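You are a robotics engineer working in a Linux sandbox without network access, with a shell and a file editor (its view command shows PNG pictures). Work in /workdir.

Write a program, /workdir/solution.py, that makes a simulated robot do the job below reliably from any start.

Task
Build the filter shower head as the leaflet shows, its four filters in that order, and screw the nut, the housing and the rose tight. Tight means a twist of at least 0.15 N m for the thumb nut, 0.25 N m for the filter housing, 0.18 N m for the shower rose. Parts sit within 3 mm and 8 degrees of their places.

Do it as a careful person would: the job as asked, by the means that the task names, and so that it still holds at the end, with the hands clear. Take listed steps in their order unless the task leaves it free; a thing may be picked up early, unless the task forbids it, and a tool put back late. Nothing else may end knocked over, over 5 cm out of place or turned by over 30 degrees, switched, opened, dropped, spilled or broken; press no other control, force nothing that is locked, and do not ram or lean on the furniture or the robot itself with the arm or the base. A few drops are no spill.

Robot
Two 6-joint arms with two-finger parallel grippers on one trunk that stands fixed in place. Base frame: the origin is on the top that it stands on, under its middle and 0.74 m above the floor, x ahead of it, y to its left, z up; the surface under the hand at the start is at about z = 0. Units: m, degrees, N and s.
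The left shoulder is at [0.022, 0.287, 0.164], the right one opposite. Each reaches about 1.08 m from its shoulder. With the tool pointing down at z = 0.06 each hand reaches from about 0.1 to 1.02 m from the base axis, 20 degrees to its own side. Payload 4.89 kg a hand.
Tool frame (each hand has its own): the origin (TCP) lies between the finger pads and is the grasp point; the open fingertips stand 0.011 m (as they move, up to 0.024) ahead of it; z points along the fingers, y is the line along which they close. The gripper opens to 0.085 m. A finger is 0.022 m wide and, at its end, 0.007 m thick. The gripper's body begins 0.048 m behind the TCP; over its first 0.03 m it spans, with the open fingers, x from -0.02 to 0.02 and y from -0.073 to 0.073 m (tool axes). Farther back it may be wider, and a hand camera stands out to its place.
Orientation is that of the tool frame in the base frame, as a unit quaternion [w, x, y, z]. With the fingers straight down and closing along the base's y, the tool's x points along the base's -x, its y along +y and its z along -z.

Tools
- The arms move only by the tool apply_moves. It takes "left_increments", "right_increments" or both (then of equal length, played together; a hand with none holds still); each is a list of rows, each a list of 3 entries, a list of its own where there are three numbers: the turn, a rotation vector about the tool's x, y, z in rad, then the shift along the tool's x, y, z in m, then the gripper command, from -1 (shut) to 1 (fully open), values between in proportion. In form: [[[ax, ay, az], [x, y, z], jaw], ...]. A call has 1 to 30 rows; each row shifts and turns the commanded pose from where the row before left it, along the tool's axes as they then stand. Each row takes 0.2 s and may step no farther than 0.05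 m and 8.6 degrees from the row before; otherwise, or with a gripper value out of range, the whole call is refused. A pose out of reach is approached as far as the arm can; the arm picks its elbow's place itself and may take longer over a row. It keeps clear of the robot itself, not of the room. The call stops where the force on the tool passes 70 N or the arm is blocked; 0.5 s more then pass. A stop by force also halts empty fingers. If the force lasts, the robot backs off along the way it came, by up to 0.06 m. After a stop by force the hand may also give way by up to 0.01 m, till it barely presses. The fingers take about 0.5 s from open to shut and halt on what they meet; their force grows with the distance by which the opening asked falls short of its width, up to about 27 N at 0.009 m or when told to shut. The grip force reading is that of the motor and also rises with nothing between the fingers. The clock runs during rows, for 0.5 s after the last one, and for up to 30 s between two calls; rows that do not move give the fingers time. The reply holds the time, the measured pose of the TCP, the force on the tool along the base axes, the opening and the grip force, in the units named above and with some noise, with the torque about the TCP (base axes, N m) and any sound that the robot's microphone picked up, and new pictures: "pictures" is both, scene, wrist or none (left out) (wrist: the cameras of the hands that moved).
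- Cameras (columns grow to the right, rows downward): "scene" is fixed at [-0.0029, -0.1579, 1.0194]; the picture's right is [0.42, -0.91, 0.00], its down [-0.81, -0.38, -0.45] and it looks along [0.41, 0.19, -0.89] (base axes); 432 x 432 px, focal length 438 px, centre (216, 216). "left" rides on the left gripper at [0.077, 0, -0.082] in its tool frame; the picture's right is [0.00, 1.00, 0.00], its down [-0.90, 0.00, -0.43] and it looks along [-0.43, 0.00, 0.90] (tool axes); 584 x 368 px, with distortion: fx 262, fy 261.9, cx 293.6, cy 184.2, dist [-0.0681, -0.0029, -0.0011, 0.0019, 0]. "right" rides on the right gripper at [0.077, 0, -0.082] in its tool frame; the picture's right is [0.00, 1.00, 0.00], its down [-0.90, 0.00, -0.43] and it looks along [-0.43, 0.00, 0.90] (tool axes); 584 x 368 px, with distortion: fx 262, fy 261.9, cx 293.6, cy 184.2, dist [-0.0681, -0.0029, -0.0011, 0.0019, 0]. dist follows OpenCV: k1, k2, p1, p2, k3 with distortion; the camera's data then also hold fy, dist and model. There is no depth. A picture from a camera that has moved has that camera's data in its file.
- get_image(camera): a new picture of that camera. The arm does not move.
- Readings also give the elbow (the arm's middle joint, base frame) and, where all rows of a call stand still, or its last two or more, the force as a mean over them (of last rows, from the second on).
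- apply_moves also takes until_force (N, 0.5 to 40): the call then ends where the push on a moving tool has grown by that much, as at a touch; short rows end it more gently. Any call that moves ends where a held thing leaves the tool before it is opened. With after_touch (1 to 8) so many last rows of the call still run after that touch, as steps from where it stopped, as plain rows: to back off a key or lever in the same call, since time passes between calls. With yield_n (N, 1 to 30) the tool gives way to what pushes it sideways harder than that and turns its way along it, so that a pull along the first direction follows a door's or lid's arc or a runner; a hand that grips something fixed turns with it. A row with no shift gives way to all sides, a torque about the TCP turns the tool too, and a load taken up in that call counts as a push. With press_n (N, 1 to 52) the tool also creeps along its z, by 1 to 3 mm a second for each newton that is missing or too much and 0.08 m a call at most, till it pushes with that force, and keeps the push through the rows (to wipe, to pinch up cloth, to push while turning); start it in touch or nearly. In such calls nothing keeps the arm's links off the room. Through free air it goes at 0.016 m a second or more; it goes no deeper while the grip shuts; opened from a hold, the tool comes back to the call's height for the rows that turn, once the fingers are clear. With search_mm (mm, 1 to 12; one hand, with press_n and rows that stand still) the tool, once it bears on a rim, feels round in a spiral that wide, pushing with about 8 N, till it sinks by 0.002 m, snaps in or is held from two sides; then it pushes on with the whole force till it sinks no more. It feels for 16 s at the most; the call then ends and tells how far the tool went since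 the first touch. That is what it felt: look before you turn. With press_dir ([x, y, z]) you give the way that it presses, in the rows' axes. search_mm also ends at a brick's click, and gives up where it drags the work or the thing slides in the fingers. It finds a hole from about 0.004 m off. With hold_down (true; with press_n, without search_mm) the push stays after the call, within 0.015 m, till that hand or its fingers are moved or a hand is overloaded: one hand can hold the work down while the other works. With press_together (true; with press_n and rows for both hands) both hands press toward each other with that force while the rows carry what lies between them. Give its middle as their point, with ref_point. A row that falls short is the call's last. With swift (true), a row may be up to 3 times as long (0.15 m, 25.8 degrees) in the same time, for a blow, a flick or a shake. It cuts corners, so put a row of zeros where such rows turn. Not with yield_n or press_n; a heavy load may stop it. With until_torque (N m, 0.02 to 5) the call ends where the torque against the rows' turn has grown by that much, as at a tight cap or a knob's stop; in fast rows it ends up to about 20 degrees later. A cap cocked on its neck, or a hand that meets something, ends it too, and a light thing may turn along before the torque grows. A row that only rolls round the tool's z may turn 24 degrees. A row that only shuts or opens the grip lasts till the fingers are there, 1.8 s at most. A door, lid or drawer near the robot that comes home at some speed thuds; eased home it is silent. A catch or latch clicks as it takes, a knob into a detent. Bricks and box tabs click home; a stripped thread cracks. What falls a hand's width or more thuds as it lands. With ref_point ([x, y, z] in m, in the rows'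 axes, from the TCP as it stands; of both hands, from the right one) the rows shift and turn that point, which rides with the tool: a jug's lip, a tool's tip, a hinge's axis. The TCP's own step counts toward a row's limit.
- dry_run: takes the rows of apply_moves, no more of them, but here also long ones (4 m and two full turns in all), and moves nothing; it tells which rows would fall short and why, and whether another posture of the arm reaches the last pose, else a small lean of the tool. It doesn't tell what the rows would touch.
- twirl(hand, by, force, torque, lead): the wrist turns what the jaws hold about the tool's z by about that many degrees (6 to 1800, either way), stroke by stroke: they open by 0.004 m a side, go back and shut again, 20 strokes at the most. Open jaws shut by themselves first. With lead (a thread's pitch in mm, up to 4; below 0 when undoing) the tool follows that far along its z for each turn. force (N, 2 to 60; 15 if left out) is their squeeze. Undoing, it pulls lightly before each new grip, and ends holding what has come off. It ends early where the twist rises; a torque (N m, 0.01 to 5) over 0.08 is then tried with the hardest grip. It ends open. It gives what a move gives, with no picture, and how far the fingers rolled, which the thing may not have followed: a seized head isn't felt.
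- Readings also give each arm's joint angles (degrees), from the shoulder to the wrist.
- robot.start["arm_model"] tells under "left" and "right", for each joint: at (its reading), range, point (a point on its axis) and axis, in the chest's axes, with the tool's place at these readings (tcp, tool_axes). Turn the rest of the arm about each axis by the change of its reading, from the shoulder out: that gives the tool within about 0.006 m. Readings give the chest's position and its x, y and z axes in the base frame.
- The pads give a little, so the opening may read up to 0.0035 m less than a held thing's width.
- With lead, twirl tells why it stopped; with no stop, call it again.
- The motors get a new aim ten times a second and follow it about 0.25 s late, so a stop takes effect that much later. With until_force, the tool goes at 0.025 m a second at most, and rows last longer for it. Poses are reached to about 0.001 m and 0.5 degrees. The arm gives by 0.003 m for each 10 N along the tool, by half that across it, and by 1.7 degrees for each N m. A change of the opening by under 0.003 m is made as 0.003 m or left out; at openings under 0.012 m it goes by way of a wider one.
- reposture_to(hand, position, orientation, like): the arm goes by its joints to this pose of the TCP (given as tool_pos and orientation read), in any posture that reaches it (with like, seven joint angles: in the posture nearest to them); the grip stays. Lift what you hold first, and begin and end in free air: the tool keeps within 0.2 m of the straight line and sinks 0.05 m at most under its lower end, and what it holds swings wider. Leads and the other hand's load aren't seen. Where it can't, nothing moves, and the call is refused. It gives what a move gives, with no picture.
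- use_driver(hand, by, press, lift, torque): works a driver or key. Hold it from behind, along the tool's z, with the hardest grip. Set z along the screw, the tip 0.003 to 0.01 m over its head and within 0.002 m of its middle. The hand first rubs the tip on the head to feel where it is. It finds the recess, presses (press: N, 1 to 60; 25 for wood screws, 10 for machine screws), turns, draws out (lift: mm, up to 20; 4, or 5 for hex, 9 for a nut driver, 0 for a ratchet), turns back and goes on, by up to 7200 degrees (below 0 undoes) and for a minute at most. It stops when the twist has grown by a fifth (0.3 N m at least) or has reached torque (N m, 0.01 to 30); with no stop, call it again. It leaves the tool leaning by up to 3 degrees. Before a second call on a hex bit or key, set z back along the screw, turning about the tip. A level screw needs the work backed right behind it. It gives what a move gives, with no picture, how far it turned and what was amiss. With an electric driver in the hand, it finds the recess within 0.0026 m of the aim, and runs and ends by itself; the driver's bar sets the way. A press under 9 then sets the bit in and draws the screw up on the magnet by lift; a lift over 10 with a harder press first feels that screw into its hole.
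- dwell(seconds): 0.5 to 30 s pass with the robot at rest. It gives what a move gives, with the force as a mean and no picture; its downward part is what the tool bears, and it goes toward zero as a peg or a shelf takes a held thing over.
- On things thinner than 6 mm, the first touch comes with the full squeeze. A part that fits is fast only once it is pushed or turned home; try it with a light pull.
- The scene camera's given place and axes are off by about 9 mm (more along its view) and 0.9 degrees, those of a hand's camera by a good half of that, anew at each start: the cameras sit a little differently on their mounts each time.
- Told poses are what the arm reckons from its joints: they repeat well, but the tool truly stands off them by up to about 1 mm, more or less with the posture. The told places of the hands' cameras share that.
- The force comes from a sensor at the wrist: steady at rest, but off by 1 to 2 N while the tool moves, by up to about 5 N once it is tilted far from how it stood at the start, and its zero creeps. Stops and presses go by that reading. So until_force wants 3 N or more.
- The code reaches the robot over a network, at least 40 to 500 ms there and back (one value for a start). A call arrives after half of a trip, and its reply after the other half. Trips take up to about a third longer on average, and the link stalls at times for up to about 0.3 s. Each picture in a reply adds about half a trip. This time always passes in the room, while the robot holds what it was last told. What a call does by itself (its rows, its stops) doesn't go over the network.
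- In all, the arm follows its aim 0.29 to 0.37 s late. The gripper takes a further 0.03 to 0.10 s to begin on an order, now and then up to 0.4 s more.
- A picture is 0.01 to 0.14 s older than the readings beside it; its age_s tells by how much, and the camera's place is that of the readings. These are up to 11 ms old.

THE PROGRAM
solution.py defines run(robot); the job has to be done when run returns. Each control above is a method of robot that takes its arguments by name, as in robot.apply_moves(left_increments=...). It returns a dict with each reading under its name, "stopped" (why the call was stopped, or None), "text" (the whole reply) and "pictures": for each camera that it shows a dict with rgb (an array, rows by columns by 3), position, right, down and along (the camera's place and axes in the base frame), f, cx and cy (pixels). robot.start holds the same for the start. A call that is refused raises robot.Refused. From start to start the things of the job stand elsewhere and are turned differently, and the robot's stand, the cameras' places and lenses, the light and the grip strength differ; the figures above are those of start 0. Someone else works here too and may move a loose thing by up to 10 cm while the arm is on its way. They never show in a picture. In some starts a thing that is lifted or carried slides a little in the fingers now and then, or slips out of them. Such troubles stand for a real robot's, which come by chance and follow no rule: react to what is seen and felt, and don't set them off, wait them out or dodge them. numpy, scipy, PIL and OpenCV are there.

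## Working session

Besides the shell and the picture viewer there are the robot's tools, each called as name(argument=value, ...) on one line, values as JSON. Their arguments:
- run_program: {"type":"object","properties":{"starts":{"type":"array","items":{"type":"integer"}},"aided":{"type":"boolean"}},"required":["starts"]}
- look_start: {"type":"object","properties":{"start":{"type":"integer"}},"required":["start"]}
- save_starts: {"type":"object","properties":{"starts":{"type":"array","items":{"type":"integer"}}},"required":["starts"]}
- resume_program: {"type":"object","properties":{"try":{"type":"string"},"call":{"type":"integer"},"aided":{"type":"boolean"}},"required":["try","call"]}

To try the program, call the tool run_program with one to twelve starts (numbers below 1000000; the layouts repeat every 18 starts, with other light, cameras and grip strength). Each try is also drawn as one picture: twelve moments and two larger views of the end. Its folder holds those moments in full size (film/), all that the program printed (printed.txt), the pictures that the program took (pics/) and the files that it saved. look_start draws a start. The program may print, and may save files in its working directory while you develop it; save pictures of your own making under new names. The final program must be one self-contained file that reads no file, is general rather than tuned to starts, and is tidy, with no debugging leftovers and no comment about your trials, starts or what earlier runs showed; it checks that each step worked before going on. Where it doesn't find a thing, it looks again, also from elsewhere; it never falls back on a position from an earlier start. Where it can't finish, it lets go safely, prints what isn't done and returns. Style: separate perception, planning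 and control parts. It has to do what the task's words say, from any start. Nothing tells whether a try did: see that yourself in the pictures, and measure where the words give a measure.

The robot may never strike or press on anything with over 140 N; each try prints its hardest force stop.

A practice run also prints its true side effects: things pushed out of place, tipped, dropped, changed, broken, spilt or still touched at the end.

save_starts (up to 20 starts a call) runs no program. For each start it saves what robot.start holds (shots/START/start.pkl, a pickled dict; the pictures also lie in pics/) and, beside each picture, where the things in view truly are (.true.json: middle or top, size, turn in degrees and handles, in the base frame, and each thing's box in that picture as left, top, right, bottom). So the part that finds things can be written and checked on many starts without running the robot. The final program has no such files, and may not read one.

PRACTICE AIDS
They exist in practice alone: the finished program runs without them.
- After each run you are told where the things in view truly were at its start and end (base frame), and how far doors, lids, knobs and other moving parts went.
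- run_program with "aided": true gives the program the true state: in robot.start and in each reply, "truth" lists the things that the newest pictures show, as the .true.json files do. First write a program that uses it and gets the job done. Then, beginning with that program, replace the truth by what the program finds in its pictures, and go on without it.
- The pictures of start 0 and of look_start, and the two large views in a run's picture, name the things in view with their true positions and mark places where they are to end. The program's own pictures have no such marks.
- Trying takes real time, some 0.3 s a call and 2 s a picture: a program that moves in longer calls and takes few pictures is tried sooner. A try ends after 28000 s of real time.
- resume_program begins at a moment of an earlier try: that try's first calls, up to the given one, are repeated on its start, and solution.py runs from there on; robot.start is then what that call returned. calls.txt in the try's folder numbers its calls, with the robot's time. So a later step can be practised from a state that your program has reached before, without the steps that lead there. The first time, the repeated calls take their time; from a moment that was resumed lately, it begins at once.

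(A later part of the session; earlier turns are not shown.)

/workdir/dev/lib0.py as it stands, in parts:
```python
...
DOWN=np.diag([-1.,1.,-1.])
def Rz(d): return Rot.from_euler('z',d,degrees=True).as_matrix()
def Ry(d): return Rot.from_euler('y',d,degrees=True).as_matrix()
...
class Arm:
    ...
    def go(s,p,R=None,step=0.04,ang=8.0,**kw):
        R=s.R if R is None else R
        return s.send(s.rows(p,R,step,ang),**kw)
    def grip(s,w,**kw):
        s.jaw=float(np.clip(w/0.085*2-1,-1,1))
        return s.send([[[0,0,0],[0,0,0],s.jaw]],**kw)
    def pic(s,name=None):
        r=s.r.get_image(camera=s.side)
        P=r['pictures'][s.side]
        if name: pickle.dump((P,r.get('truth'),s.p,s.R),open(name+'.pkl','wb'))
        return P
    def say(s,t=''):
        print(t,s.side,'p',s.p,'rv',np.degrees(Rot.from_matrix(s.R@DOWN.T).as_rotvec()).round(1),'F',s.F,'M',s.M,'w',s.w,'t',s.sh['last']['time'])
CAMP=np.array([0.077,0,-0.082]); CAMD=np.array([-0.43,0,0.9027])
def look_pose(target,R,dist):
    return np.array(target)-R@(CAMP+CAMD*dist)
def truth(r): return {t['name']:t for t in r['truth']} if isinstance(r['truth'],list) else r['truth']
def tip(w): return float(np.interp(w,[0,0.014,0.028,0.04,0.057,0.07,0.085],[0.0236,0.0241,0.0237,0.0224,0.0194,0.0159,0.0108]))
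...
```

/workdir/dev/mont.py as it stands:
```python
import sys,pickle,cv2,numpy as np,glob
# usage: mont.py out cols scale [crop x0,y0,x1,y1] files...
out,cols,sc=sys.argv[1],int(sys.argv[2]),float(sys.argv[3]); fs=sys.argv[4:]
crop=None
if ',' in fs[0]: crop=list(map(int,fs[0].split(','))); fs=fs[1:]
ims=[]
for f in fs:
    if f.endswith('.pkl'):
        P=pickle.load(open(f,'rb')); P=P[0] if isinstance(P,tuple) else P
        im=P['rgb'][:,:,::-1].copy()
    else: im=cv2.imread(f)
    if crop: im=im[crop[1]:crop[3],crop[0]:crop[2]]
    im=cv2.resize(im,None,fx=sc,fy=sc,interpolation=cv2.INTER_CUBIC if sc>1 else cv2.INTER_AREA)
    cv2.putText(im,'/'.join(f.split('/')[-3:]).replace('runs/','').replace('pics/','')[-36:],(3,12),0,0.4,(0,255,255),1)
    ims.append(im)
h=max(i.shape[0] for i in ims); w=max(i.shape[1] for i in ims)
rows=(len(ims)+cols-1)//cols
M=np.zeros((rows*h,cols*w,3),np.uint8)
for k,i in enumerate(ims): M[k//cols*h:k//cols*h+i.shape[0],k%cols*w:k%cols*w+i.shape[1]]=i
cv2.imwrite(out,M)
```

```bash
cd /workdir && cat runs/016_start5/calls.txt | head -125 | tr '\n' ';' | cut -c1-4000; echo; ls runs/003_start0 runs/016_start5 runs/016_start5/film; cat shots/5/pics/000_scene.true.json | head -c 3000; head -40 runs/016_start5/printed.txt | cut -c1-250
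```

```text
1 2.6 s apply_moves;2 5.4 s apply_moves;3 5.8 s get_image;4 7.5 s apply_moves;5 9.1 s apply_moves;6 9.4 s get_image;7 11.1 s apply_moves;8 11.4 s get_image;9 11.9 s get_image;10 13.9 s apply_moves;11 14.3 s get_image;12 18.2 s apply_moves;13 22.2 s apply_moves;14 25.6 s apply_moves;15 27.2 s apply_moves;16 27.6 s get_image;17 28.1 s get_image;18 31.7 s apply_moves;19 34.3 s apply_moves;20 34.6 s get_image;21 36.9 s apply_moves;22 37.3 s get_image;23 42.8 s apply_moves;24 43.2 s get_image;25 43.6 s get_image;26 46.0 s apply_moves;27 47.5 s apply_moves;28 47.8 s get_image;29 48.3 s get_image;30 50.1 s apply_moves;31 50.4 s get_image;32 52.2 s apply_moves;33 54.0 s apply_moves;34 57.3 s apply_moves;35 60.8 s apply_moves;36 61.1 s get_image;37 63.5 s apply_moves;38 64.7 s apply_moves;39 66.1 s apply_moves;40 68.1 s apply_moves;41 70.1 s apply_moves;42 71.5 s apply_moves;43 76.1 s apply_moves;44 76.4 s get_image;45 78.0 s apply_moves;46 81.6 s apply_moves;47 83.0 s apply_moves;48 87.3 s apply_moves;49 87.7 s get_image;50 89.7 s apply_moves;51 93.2 s apply_moves;52 95.3 s apply_moves;53 100.5 s apply_moves;54 100.8 s get_image;55 103.2 s apply_moves;56 106.8 s apply_moves;57 108.3 s apply_moves;58 112.0 s apply_moves;59 112.3 s get_image;60 113.9 s apply_moves;61 115.5 s apply_moves;62 117.6 s apply_moves;63 119.2 s apply_moves;64 119.5 s get_image;65 121.3 s apply_moves;66 122.9 s apply_moves;67 124.5 s apply_moves;68 124.9 s get_image;69 126.6 s apply_moves;70 128.2 s apply_moves;71 129.8 s apply_moves;72 130.2 s get_image;73 131.9 s apply_moves;74 133.5 s apply_moves;75 135.2 s apply_moves;76 135.5 s get_image;77 137.2 s apply_moves;78 138.8 s apply_moves;79 140.4 s apply_moves;80 140.8 s get_image;81 142.5 s apply_moves;82 143.9 s apply_moves;83 144.2 s get_image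;84 145.8 s apply_moves;85 148.0 s apply_moves;86 149.4 s apply_moves;87 151.4 s apply_moves;88 152.8 s apply_moves;89 154.2 s apply_moves;90 155.6 s apply_moves;91 158.8 s apply_moves;92 159.1 s get_image;93 159.6 s get_image;94 162.6 s apply_moves;95 165.8 s apply_moves;96 167.0 s apply_moves;97 168.4 s apply_moves;98 169.8 s apply_moves;99 171.2 s apply_moves;100 172.6 s apply_moves;101 173.0 s get_image;102 173.5 s get_image;103 177.4 s apply_moves;104 177.7 s get_image;105 179.2 s apply_moves;106 180.6 s apply_moves;107 180.9 s get_image;108 181.4 s get_image;109 184.2 s apply_moves;110 185.6 s apply_moves;111 187.6 s apply_moves;112 189.2 s apply_moves;113 191.3 s apply_moves;114 193.2 s apply_moves;115 195.8 s apply_moves;116 197.0 s apply_moves;117 197.4 s get_image;118 197.9 s get_image;119 203.5 s apply_moves;120 203.8 s get_image;121 206.5 s apply_moves;122 206.8 s get_image;123 208.4 s apply_moves;124 212.3 s apply_moves;125 213.7 s apply_moves;

runs/003_start0:
baseside0.pkl
baseside1.pkl
baseside2.pkl
basetop.pkl
calls.txt
carbon.pkl
ceramic.pkl
film
film.png
fleece.pkl
housing.pkl
nut.pkl
pics
printed.txt
rose.pkl
sealing.pkl
solution.py
strainer.pkl
washer.pkl
zinc.pkl

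runs/016_start5:
calls.txt
film
film.png
pics
printed.txt
solution.py
w0.pkl
w1.pkl
w2.pkl
w3.pkl

runs/016_start5/film:
00_61s.png
01_78s.png
02_93s.png
03_114s.png
04_128s.png
05_151s.png
06_168s.png
07_198s.png
08_223s.png
09_265s.png
10_295s.png
11_330s.png
{"time_s": 0.0, "things": [{"name": "sealing ring", "centre": [0.295, 0.08, 0.023], "size": [0.057, 0.057, 0.004], "yaw": -90.0, "tilt": 0, "foot_top_z": [0.021, 0.025], "box": [185, 258, 211, 284]}, {"name": "strainer", "centre": [0.384, 0.063, 0.016], "size": [0.04, 0.04, 0.008], "yaw": -63.0, "tilt": 0, "foot_top_z": [0.012, 0.02], "box": [179, 224, 197, 242]}, {"name": "fleece filter", "centre": [0.432, 0.226, 0.02], "size": [0.04, 0.04, 0.016], "yaw": -122.0, "tilt": 0, "foot_top_z": [0.012, 0.028], "box": [103, 236, 122, 255]}, {"name": "zinc filter", "centre": [0.493, 0.026, 0.02], "size": [0.04, 0.04, 0.016], "yaw": 162.0, "tilt": 0, "foot_top_z": [0.012, 0.028], "box": [173, 176, 191, 194]}, {"name": "carbon filter", "centre": [0.364, 0.217, 0.02], "size": [0.04, 0.04, 0.016], "yaw": -114.0, "tilt": 0, "foot_top_z": [0.012, 0.028], "box": [119, 262, 138, 281]}, {"name": "ceramic filter", "centre": [0.498, 0.194, 0.02], "size": [0.04, 0.04, 0.016], "yaw": -84.0, "tilt": 0, "foot_top_z": [0.012, 0.028], "box": [105, 205, 124, 224]}, {"name": "washer", "centre": [0.295, -0.275, 0.023], "size": [0.032, 0.032, 0.004], "yaw": -90.0, "tilt": 0, "foot_top_z": [0.021, 0.025], "box": [331, 196, 345, 209]}, {"name": "thumb nut", "centre": [0.318, -0.329, 0.018], "size": [0.028, 0.028, 0.011], "yaw": 49.0, "tilt": 0, "foot_top_z": [0.012, 0.023], "box": [345, 178, 359, 192]}, {"name": "filter housing", "centre": [0.434, -0.255, 0.039], "size": [0.054, 0.054, 0.115], "yaw": -37.0, "tilt": 90, "foot_top_z": [0.012, 0.066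], "box": [289, 129, 314, 181]}, {"name": "shower rose", "centre": [0.435, -0.336, 0.033], "size": [0.058, 0.058, 0.042], "yaw": 171.0, "tilt": 0, "foot_top_z": [0.012, 0.054], "box": [319, 125, 345, 150]}, {"name": "shower head leaflet", "centre": [0.651, -0.073, 0.133], "size": [0.42, 0.193, 0.265], "yaw": -89.0, "tilt": 0, "foot_top_z": [0.0, 0.265], "box": [71, 0, 285, 186]}, {"name": "shower parts board", "centre": [0.375, -0.06, 0.012], "size": [0.68, 0.26, 0.024], "yaw": -90.0, "tilt": 0, "foot_top_z": [0.0, 0.024], "box": [80, 110, 393, 334]}, {"name": "filter base", "centre": [0.325, -0.06, 0.088], "size": [0.116, 0.116, 0.152], "yaw": -90.0, "tilt": 0, "foot_top_z": [0.012, 0.164], "box": [223, 207, 275, 258]}]}washer r p [ 0.2951 -0.275   0.0387] F [ 0.4 -0.6  0. ] M [0.08 0.08 0.01] w 0.0319 gf 3.1 t 155.6 
 r p [ 0.2951 -0.2749  0.0488] F [ 0.2 -0.4 -0.3] M [ 0.07  0.03 -0.02] w 0.0319 gf 2.2 t 158.8 
   TRUE washer [0.295, -0.275, 0.033] yaw -90.0 tilt 0 [0.031, 0.035]
   TRUE washer [0.326, -0.061, 0.192] yaw -90.0 tilt 0 [0.19, 0.194]
  STOP stopped in row 14 (right hand): the force on the tool changed by as much as was asked; the commanded pose now 
 r p [ 0.326  -0.061   0.1963] F [ 0.2 -0.7  0.6] M [0.08 0.05 0.01] w 0.0319 gf 2.3 t 177.4 
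   TRUE washer [0.326, -0.061, 0.181] yaw -90.0 tilt 0 [0.179, 0.183]
   TRUE washer [0.326, -0.061, 0.175] yaw -90.0 tilt 0 [0.173, 0.177]
rose r p [ 0.4346 -0.3366  0.0575] F [-0.1 -0.4  0.4] M [0.05 0.02 0.02] w 0.0571 gf 31.4 t 191.3 
  STOP stopped in row 5 (right hand): the held thing left the tool; the commanded pose is now the measured one
   TRUE shower rose [0.432, -0.248, 0.033] yaw -165.0 tilt 180 [0.012, 0.054]
 r p [ 0.3263 -0.0606  0.2138] F [ 0.2 -0.8  0.2] M [0.11 0.02 0.01] w 0.0504 gf 0.0 t 203.5 
   TRUE shower rose [0.432, -0.248, 0.033] yaw -165.0 tilt 180 [0.012, 0.054]
rolled r p [ 0.3262 -0.0605  0.2127] F [ 0.2 -0.7  0. ] M [0.08 0.03 0.03] w 0.0504 gf 0.0 t 206.5 
165.0
   TRUE shower rose [0.432, -0.248, 0.033] yaw -165.0 tilt 180 [0.012, 0.054]
rolled r p [ 0.3262 -0.0602  0.2113] F [ 0.4 -0.5  0. ] M [0.09 0.05 0.02] w 0.0504 gf 0.1 t 217.5 
165.0
   TRUE shower rose [0.432, -0.248, 0.033] yaw -165.0 tilt 180 [0.012, 0.054]
rolled r p [ 0.3262 -0.061   0.21  ] F [-0.1 -0.6  0.2] M [ 0.09 -0.01  0.01] w 0.0507 gf 0.1 t 229.2 
165.0
   TRUE shower rose [0.432, -0.248, 0.033] yaw -165.0 tilt 180 [0.012, 0.054]
rolled r p [ 0.3264 -0.0609  0.2087] F [ 0.1 -0.2  0.4] M [0.04 0.03 0.  ] w 0.0507 gf 0.1 t 240.1 
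165.2
   TRUE shower rose [0.432, -0.248, 0.033] yaw -165.0 tilt 180 [0.012, 0.054]
rolled r p [ 0.3263 -0.061   0.2077] F [-0.1 -0.5 -0.1] M [ 0.06 -0.01  0.  ] w 0.0496 gf 0.0 t 251.0 
164.9
   TRUE shower rose [0.432, -0.248, 0.033] yaw -165.0 tilt 180 [0.012, 0.054]
rolled r p [ 0.3259 -0.0608  0.2055] F [ 0.3 -0.9 -0.3] M [0.14 0.05 0.  ] w 0.0496 gf 0.0 t 262.7 
165.1
   TRUE shower rose [0.432, -0.248, 0.033] yaw -165.0 tilt 180 [0.012, 0.054]
rolled r p [ 0.326  -0.0611  0.2047] F [-0.1 -0.4 -0.3] M [ 0.03 -0.01  0.  ] w 0.0496 gf 0.0 t 273.5 
165.4
   TRUE shower rose [0.432, -0.248, 0.033] yaw -165.0 tilt 180 [0.012, 0.054]
rolled r p [ 0.3259 -0.0611  0.2032] F [-0.1  0.   0.1] M [ 0.01 -0.01  0.  ] w 0.0496 gf 0.0 t 285.2 
164.9
   TRUE shower rose [0.432, -0.248, 0.033] yaw -165.0 tilt 180 [0.012, 0.054]
hard r p [ 0.326  -0.0601  0.2026] F [ 0.8 -1.7  0.1] M [ 0.01 -0.04  0.  ] w 0.0199 gf 32.5 t 294.8 
-172.7 0.21 
-170.2 0.33 
```

View /workdir/start0/pics/000_scene.png

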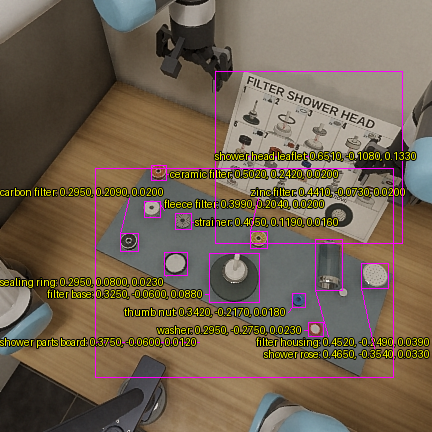

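```bash
cd /workdir && python3 dev/mont.py v/a.png 3 1.0 runs/003_start0/{basetop,baseside0,carbon,ceramic,fleece,housing,nut,rose,sealing,strainer,washer,zinc}.pkl && python3 dev/mont.py v/b.png 3 1.0 shots/{0,3,8}/pics/000_left.png shots/{0,3,8}/pics/000_right.png shots/{0,3,8}/pics/000_scene.png
```

```text
(no output)
```

View /workdir/v/a.png

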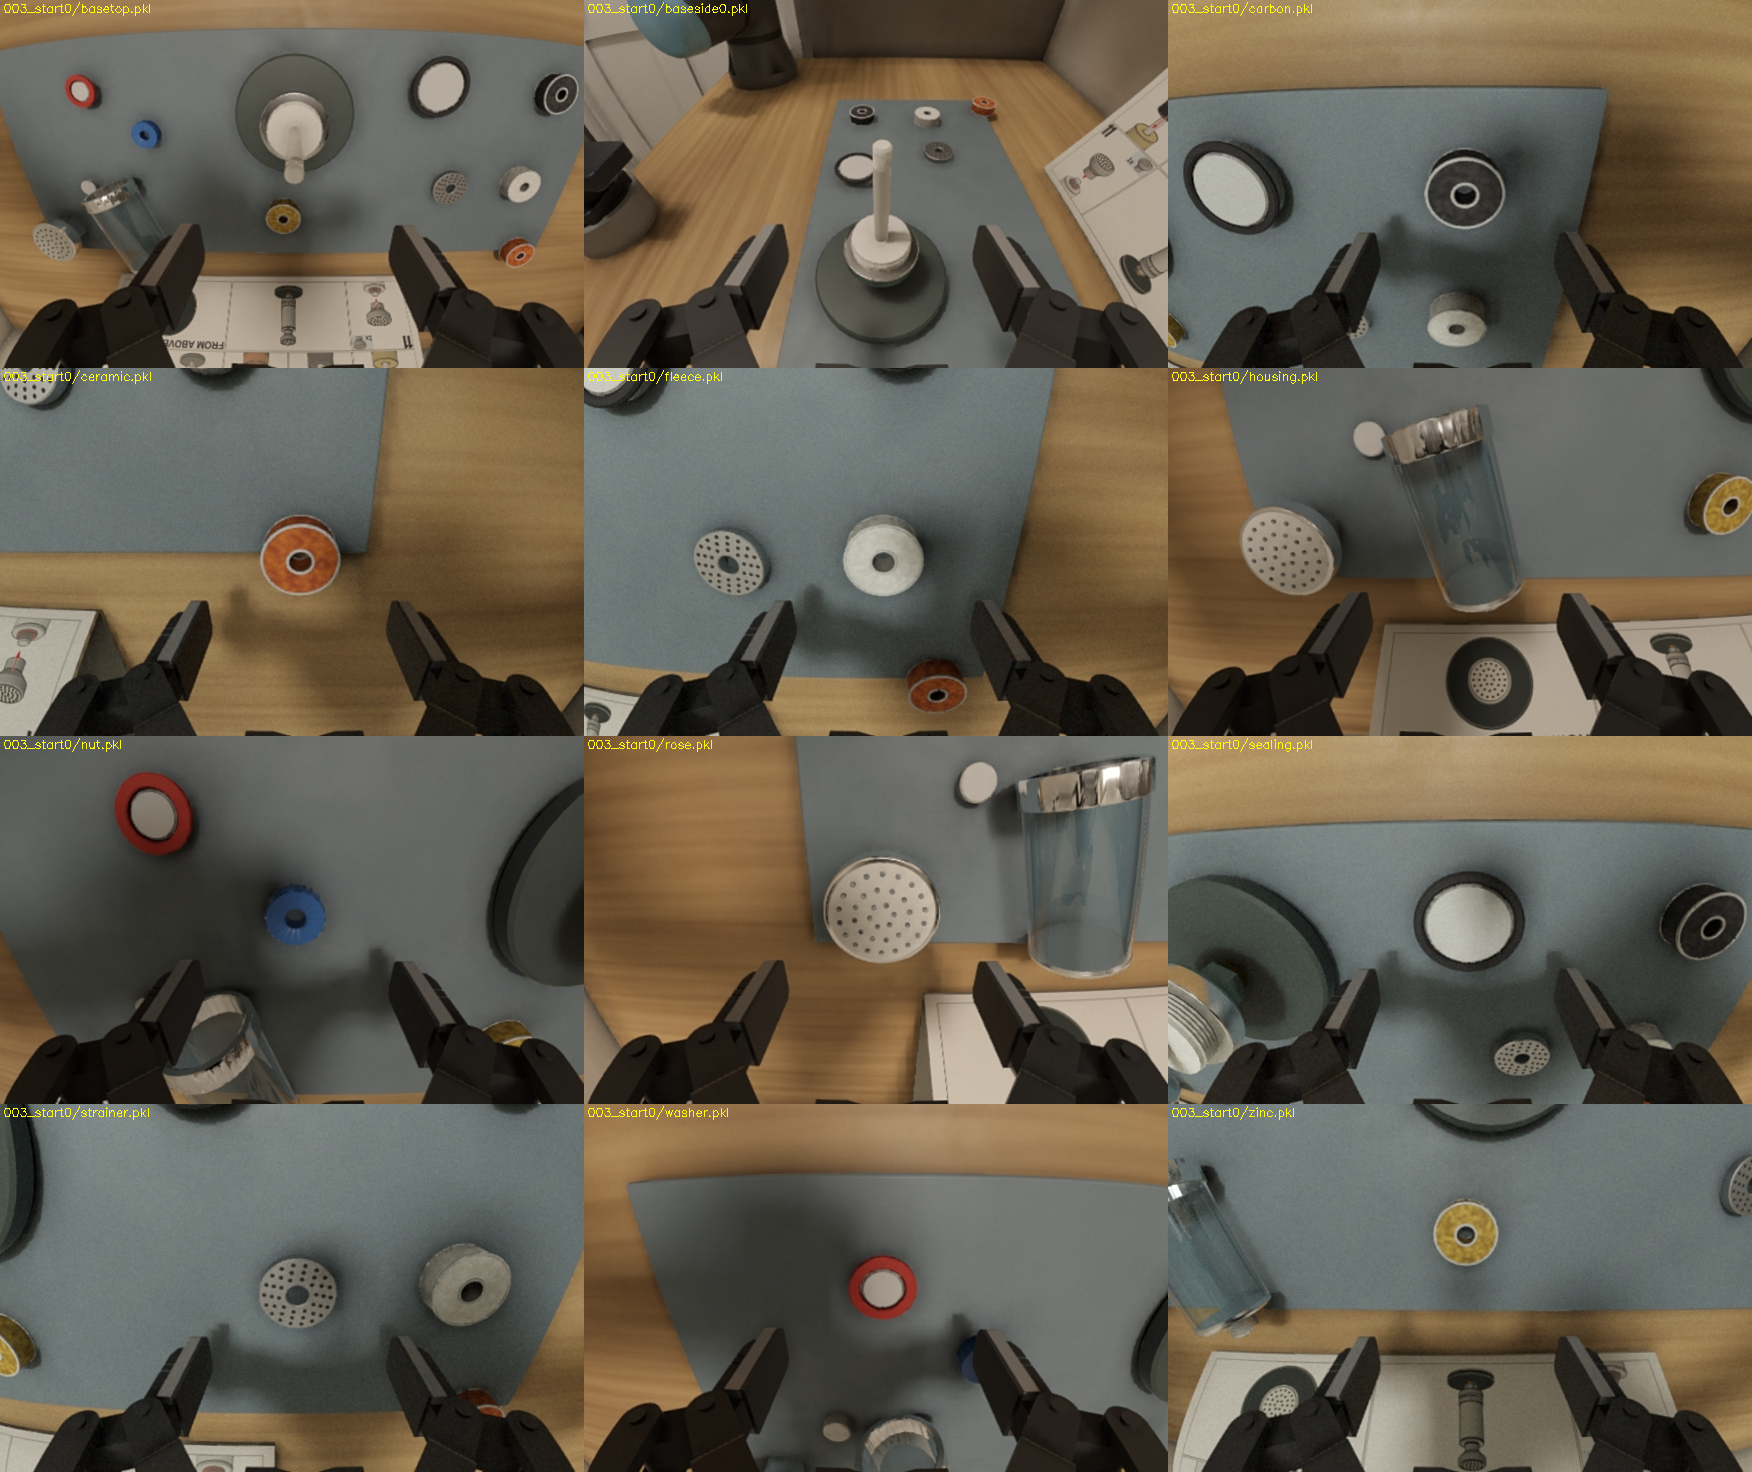

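View /workdir/v/b.png

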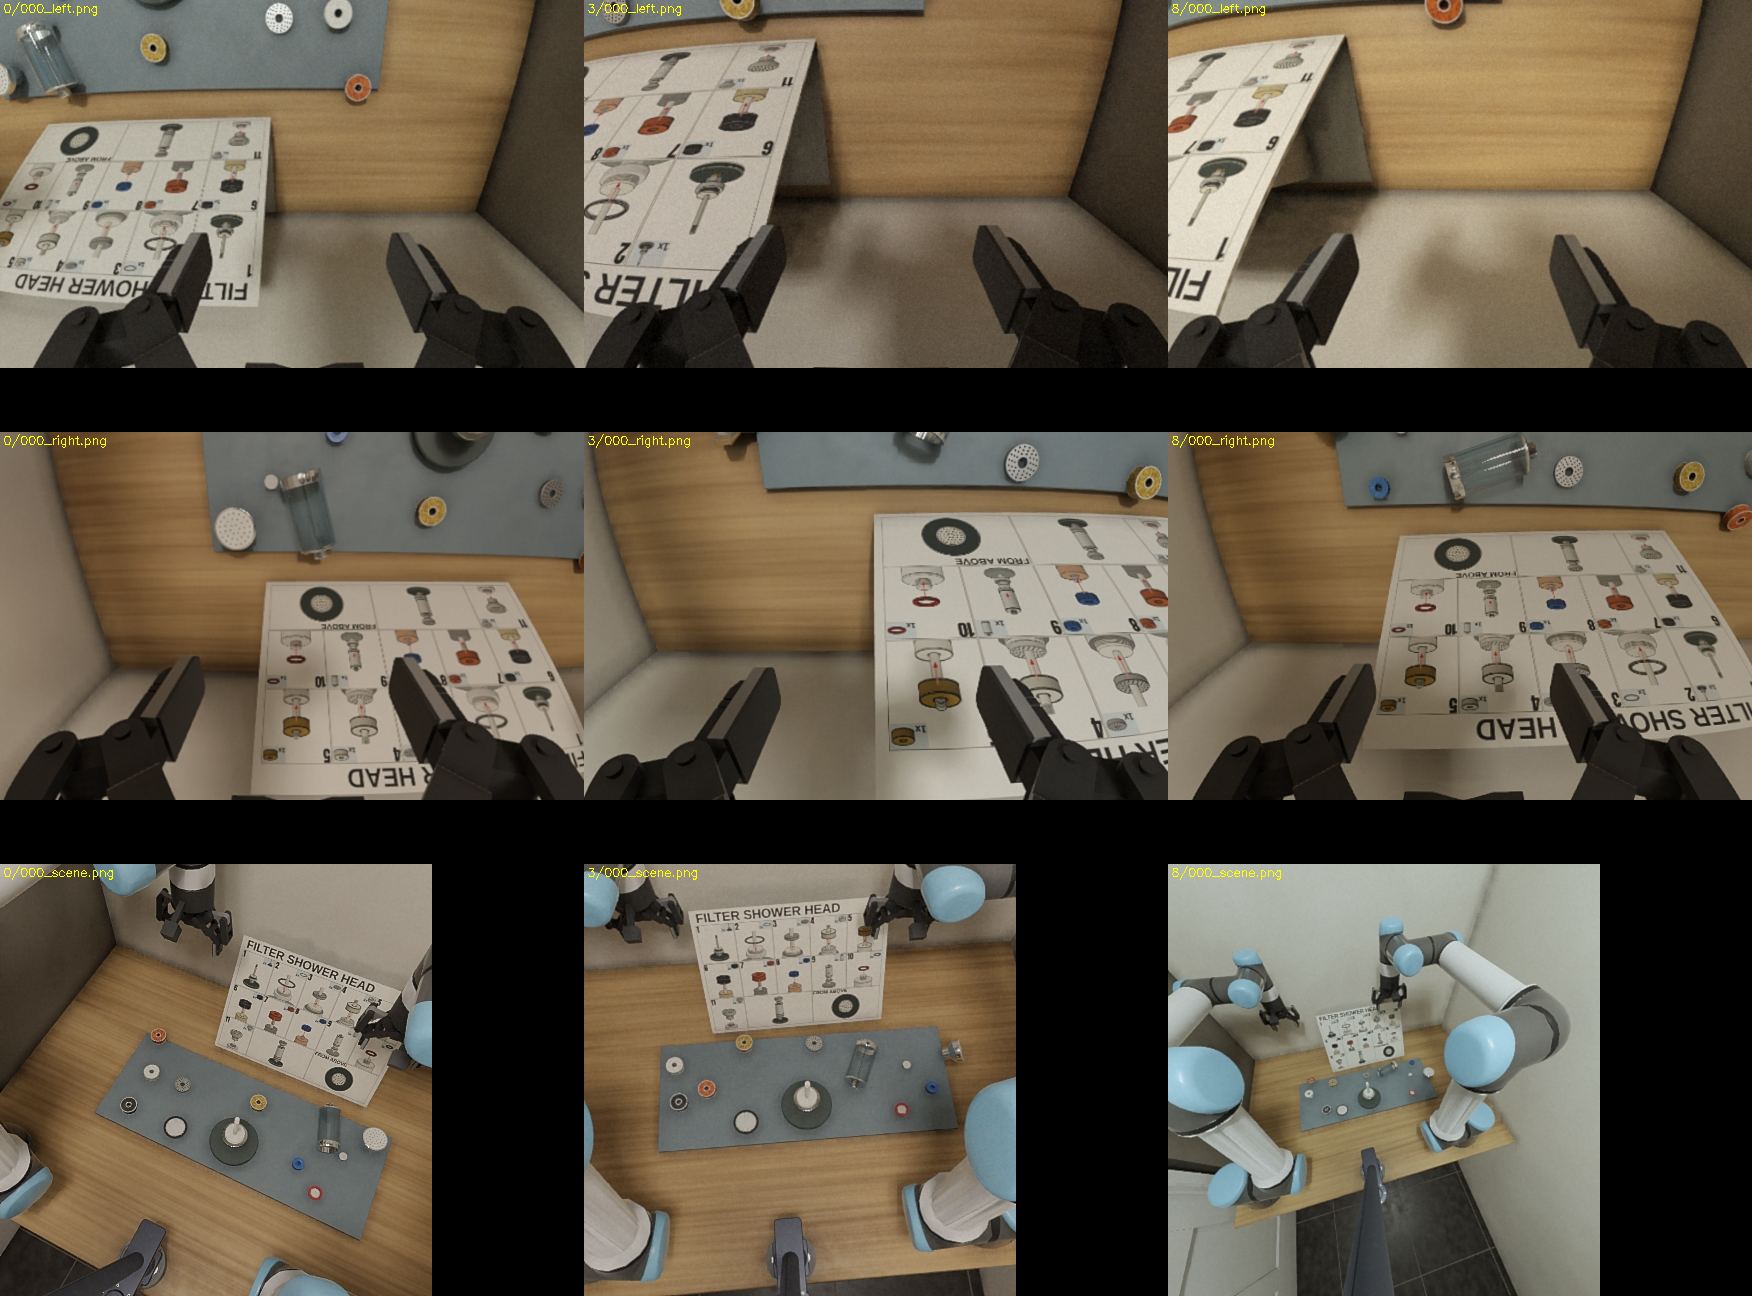

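```bash
cd /workdir && cat > dev/e12.py <<'EOF'
def run(robot):
    sh={'last':robot.start}
    A=Arm(robot,'right',sh)
    c=np.array([0.435,-0.336,0.033])
    A.go([0.40,-0.33,0.25],DOWN)
    # side views
    for k,(az,tl) in enumerate([(0,-50),(-90,-50)]):
        R=Rz(az)@Ry(tl)@DOWN
        p=look_pose(c,R,0.19); print(p)
    R=Rz(90)@Ry(-60)@DOWN
    A.grip(0.085)
    # grips at several heights
    for k,depth in enumerate([0.016,0.008,0.03]):
        T=A.T('rose'); 
        c=np.array(T['shower rose']['centre']) if 'shower rose' in T else c
        z=0.054-depth+tip(0.058)
        A.go([c[0],c[1],z+0.05],DOWN); A.grip(0.075); A.go([c[0],c[1],z],step=0.01); A.grip(0.045); A.say('rose'); A.T('rose')
        A.go([c[0],c[1],z+0.02],step=0.005); A.say(); A.T('rose'); A.pic('g%d'%k)
        A.go([c[0]-0.06,c[1],z+0.02]); A.say(); A.T('rose')
        A.go([c[0],c[1],z+0.02]); A.say(); A.T('rose')
        if k==0:
            # show it to the left camera
            A.go([0.40,-0.15,0.25]); A.T('rose')
            L=Arm(robot,'left',sh)
            R=Rz(90)@Ry(60)@DOWN
            print(R, R@CAMD)
            p=look_pose([0.40,-0.15,0.235],R,0.19); print(p)
            L.go([0.42,0.12,0.37],DOWN)
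            L.go(p,R); L.pic('side'); L.go([0.42,0.12,0.37],DOWN)
            A.go([c[0],c[1],0.25])
        A.go([c[0],c[1],z+0.002],step=0.02); A.grip(0.075); A.go([c[0],c[1],z+0.06])
EOF
python3 - <<'EOF'
exec(open('/workdir/dev/lib0.py').read())
for R in [Rz(90)@Ry(60)@DOWN,Rz(-90)@Ry(-60)@DOWN,Rz(90)@Ry(-60)@DOWN,Rz(-90)@Ry(60)@DOWN,Rz(90)@Ry(40)@DOWN]:
    print(R[:,2],R@CAMD,R@CAMP, look_pose([0.40,-0.15,0.235],R,0.19))
EOF
```

```text
[-0.    -0.866 -0.5  ] [-0.     -0.5668 -0.8237] [0.     0.0325 0.1077] [ 0.4    -0.0748  0.2838]
[ 0.    -0.866 -0.5  ] [ 0.     -0.9968 -0.079 ] [-0.      0.1095 -0.0257] [ 0.4    -0.0701  0.2757]
[ 0.     0.866 -0.5  ] [ 0.      0.9968 -0.079 ] [-0.     -0.1095 -0.0257] [ 0.4    -0.2299  0.2757]
[-0.     0.866 -0.5  ] [-0.      0.5668 -0.8237] [ 0.     -0.0325  0.1077] [ 0.4    -0.2252  0.2838]
[-0.     -0.6428 -0.766 ] [-0.     -0.2508 -0.9679] [-0.     -0.0063  0.1123] [ 0.4    -0.0961  0.3066]
```

```bash
cd /workdir && cat > dev/e12.py <<'EOF'
def run(robot):
    sh={'last':robot.start}
    A=Arm(robot,'right',sh)
    c=np.array([0.435,-0.336,0.033])
    A.go([0.40,-0.33,0.25],DOWN)
    for k,depth in enumerate([0.016,0.008,0.03]):
        T=A.T('rose'); 
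        c=np.array(T['shower rose']['centre']) if 'shower rose' in T else c
        z=0.054-depth+tip(0.058)
        A.go([c[0],c[1],z+0.05],DOWN); A.grip(0.075); A.go([c[0],c[1],z],step=0.01); A.grip(0.035); A.say('rose'); A.T('rose')
        A.go([c[0],c[1],z+0.02],step=0.005); A.say(); A.T('rose'); A.pic('g%d'%k)
        A.go([c[0]-0.06,c[1],z+0.02]); A.say(); A.T('rose')
        A.go([c[0],c[1],z+0.02]); A.say(); A.T('rose')
        if k==0:
            A.go([c[0],c[1],0.25],step=0.02); A.T('rose')
            A.go([0.40,-0.2,0.25],Rz(90)@DOWN,step=0.02); A.T('rose'); A.say()
            L=Arm(robot,'left',sh)
            R=Rz(-90)@Ry(-55)@DOWN
            p=look_pose([0.40,-0.2,0.235],R,0.2); print(p)
            L.go([0.42,0.12,0.37],DOWN)
            L.go(p,R); L.pic('side'); L.go([0.42,0.12,0.37],DOWN)
            A.go([c[0],c[1],0.25],DOWN)
        A.go([c[0],c[1],z+0.002],step=0.02); A.grip(0.075); A.go([c[0],c[1],z+0.06])
EOF
cat dev/lib0.py dev/lib1.py dev/e12.py > solution.py
```

```text
(no output)
```

run_program(starts=[5], aided=true)

```text
start 5: the program ran to its end; ended at 78 s after 58 calls; force stops 0; side effects: none; picture: runs/017_start5/film.png
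truly, at the start (base frame, m): sealing ring middle [0.295, 0.08, 0.023], turned -90.0 degrees; strainer middle [0.384, 0.063, 0.016], turned -63.0 degrees; fleece filter middle [0.432, 0.226, 0.02], turned -122.0 degrees; zinc filter middle [0.493, 0.026, 0.02], turned 162.0 degrees; carbon filter middle [0.364, 0.217, 0.02], turned -114.0 degrees; ceramic filter middle [0.498, 0.194, 0.02], turned -84.0 degrees; washer middle [0.295, -0.275, 0.023], turned -90.0 degrees; thumb nut middle [0.318, -0.329, 0.018], turned 49.0 degrees; filter housing middle [0.434, -0.255, 0.039], turned -37.0 degrees; shower rose middle [0.435, -0.336, 0.033], turned 171.0 degrees; shower head leaflet middle [0.651, -0.073, 0.133], turned -89.0 degrees; shower parts board middle [0.375, -0.06, 0.012], turned -90.0 degrees; filter base middle [0.325, -0.06, 0.088], turned -90.0 degrees
truly, at the end (base frame, m): sealing ring middle [0.295, 0.08, 0.023], turned -90.0 degrees; strainer middle [0.384, 0.063, 0.016], turned -63.0 degrees; fleece filter middle [0.432, 0.226, 0.02], turned -122.0 degrees; zinc filter middle [0.493, 0.026, 0.02], turned 162.0 degrees; carbon filter middle [0.364, 0.217, 0.02], turned -114.0 degrees; washer middle [0.295, -0.275, 0.023], turned -90.0 degrees; thumb nut middle [0.318, -0.329, 0.018], turned 49.0 degrees; filter housing middle [0.435, -0.252, 0.039], turned 60.0 degrees; shower rose middle [0.378, -0.334, 0.033], turned 169.0 degrees; filter base middle [0.325, -0.06, 0.088], turned -90.0 degrees; shower parts board middle [0.375, -0.06, 0.012], turned -90.0 degrees; shower head leaflet middle [0.651, -0.073, 0.133], turned -89.0 degrees
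t 9.0 
   TRUE shower rose [0.435, -0.336, 0.033] yaw 171.0 tilt 0 [0.012, 0.054]
 r p [ 0.4342 -0.3361  0.0769] F [-0.1 -0.1 -1.5] M [ 0.01  0.   -0.03] w 0.0571 gf 32.8 t 11.7 
   TRUE shower rose [0.435, -0.336, 0.052] yaw 171.0 tilt 0 [0.031, 0.073]
 r p [ 0.3749 -0.3355  0.0775] F [ 0.2 -0.7 -1.1] M [ 0.11  0.04 -0.01] w 0.0571 gf 33.1 t 14.0 
   TRUE shower rose [0.376, -0.336, 0.052] yaw 171.0 tilt 0 [0.031, 0.073]
 r p [ 0.4346 -0.3353  0.077 ] F [-0.4 -0.6 -0.6] M [ 0.07 -0.07  0.  ] w 0.0571 gf 32.7 t 16.0 
   TRUE shower rose [0.435, -0.336, 0.052] yaw 171.0 tilt 0 [0.031, 0.073]
   TRUE shower rose [0.435, -0.336, 0.225] yaw 171.0 tilt 0 [0.204, 0.246]
   TRUE shower rose [0.399, -0.199, 0.225] yaw -100.0 tilt 0 [0.204, 0.246]
 r p [ 0.3991 -0.1993  0.2503] F [-0.2 -0.5 -0.9] M [ 0.07 -0.03  0.  ] w 0.0571 gf 33.0 t 23.1 
[ 0.4    -0.1141  0.2841]
   TRUE shower rose [0.435, -0.336, 0.033] yaw 170.0 tilt 0 [0.012, 0.054]
rose r p [ 0.4344 -0.3356  0.0655] F [-0.3 -0.5  1.7] M [0.12 0.05 0.02] w 0.0571 gf 32.8 t 48.8 
   TRUE shower rose [0.435, -0.336, 0.033] yaw 170.0 tilt 0 [0.012, 0.054]
 r p [ 0.4339 -0.3358  0.0846] F [ 0.1 -0.3 -1.2] M [ 0.03  0.04 -0.02] w 0.0571 gf 32.9 t 51.3 
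   TRUE shower rose [0.434, -0.336, 0.052] yaw 170.0 tilt 0 [0.032, 0.073]
  STOP stopped in row 2 (right hand): the held thing left the tool; the commanded pose is now the measured one
 r p [ 0.3743 -0.336   0.0849] F [ 0.3 -0.4 -0.5] M [0.06 0.06 0.  ] w 0.0353 gf 0.1 t 54.0 
   TRUE shower rose [0.379, -0.335, 0.033] yaw 168.0 tilt 0 [0.012, 0.054]
 r p [ 0.435  -0.3356  0.0853] F [-0.5 -0.5  0.3] M [ 0.06 -0.08  0.01] w 0.0353 gf 0.0 t 55.8 
   TRUE shower rose [0.379, -0.335, 0.033] yaw 168.0 tilt 0 [0.012, 0.054]
   TRUE shower rose [0.379, -0.335, 0.033] yaw 168.0 tilt 0 [0.012, 0.054]
rose r p [ 0.3791 -0.3346  0.0435] F [ 0.3 -0.7  1.1] M [0.07 0.04 0.01] w 0.0563 gf 32.9 t 66.8 
   TRUE shower rose [0.379, -0.335, 0.033] yaw 168.0 tilt 0 [0.012, 0.054]
 r p [ 0.3788 -0.3346  0.0636] F [-0.3 -0.3 -0.7] M [ 0.03 -0.03 -0.02] w 0.0563 gf 33.1 t 69.2 
   TRUE shower rose [0.378, -0.335, 0.053] yaw 168.0 tilt 0 [0.032, 0.074]
 r p [ 0.3185 -0.3352  0.0631] F [ 0.4 -0.2 -0.9] M [0.04 0.07 0.  ] w 0.0563 gf 32.6 t 71.6 
   TRUE shower rose [0.318, -0.335, 0.052] yaw 168.0 tilt 0 [0.031, 0.073]
 r p [ 0.379  -0.3345  0.063 ] F [ 0.3 -0.3 -1. ] M [0.02 0.04 0.  ] w 0.0563 gf 32.9 t 73.5 
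   TRUE shower rose [0.378, -0.335, 0.052] yaw 169.0 tilt 0 [0.031, 0.073]
```

```bash
cd /workdir; python3 dev/mont.py v/a.png 2 1.5 runs/017_start5/{side,g0,g1,g2}.pkl
```

```text
(no output)
```

View /workdir/v/a.png

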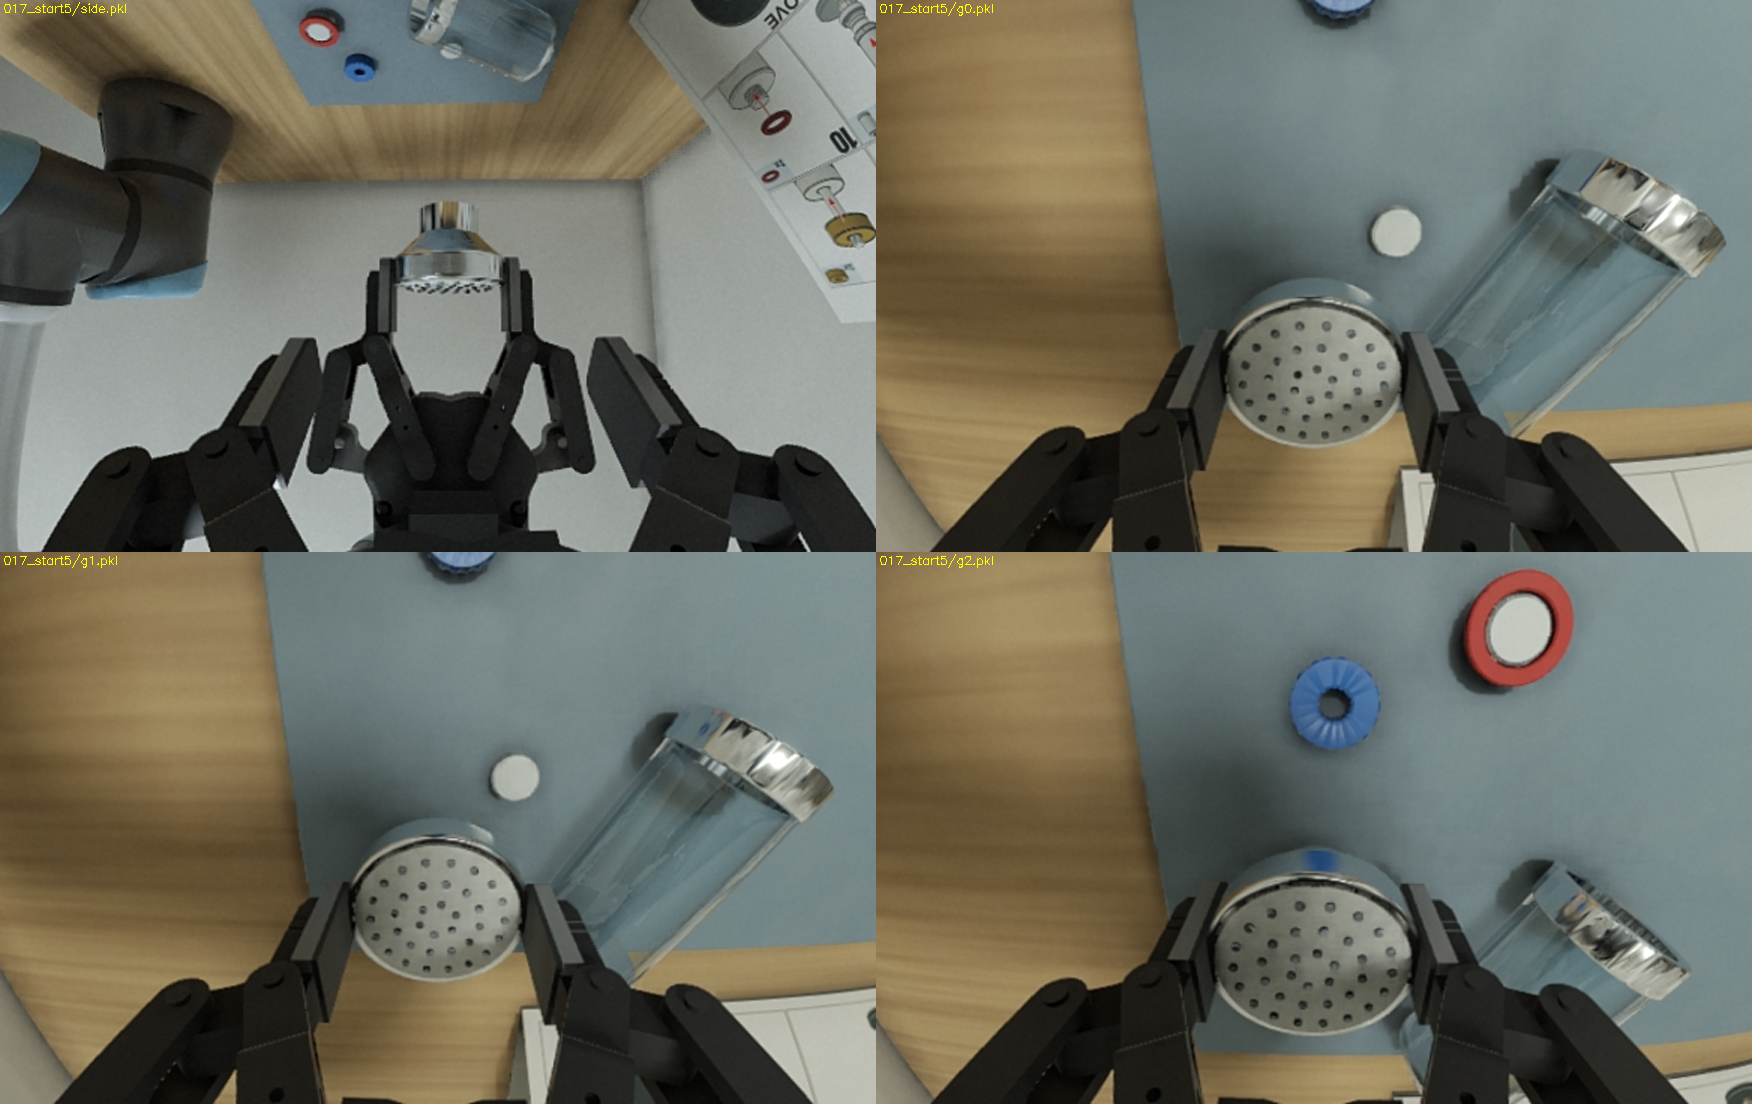

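```bash
cd /workdir && cat > dev/e13.py <<'EOF'
def run(robot):
    sh={'last':robot.start}
    A=Arm(robot,'right',sh)
    T0=truth(robot.start)
    A.go([0.38,-0.25,0.25],DOWN)
    name='shower rose'
    T=A.T()
    for n in T:
        if n in T0 and np.linalg.norm(np.array(T[n]['centre'])-T0[n]['centre'])>0.003: print('MOVED',n,T0[n]['centre'],T[n]['centre'])
    for k in range(3):
        T=A.T()
        if name not in T: print('not seen'); break
        t=T[name]; c=np.array(t['centre']); print('pick',c,t['tilt'])
        if t['tilt']>5 and t['tilt']<175: break
        z=0.054-0.028+tip(0.058)
        A.go([c[0],c[1],z+0.06],DOWN); A.grip(0.075)
        T=A.T(); c2=np.array(T[name]['centre'])
        if np.linalg.norm(c2-c)>0.002: print('MOVED2',c,c2); c=c2;  A.go([c[0],c[1],z+0.06],DOWN)
        A.go([c[0],c[1],z],step=0.02); A.grip(0.035)
        pts=[[c[0],c[1],z+0.06]]+[[0.36,-0.2,z+0.06],[0.36,-0.35,z+0.06]]*2+[[c[0],c[1],z+0.06]]
        lost=False
        for p in pts:
            r=A.go(p,step=0.02); T=A.T()
            t=T.get(name)
            if t: print(k,r['time'],(np.array(t['centre'])-A.p).round(4),t['tilt'],A.w,r.get('sound',''))
            if r['stopped']: lost=True; break
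        if not lost: A.go([c[0],c[1],z+0.002],step=0.02)
        A.grip(0.075); A.go(A.cp+[0,0,0.1])
EOF
cat dev/lib0.py dev/lib1.py dev/e13.py > solution.py
```

```text
(no output)
```

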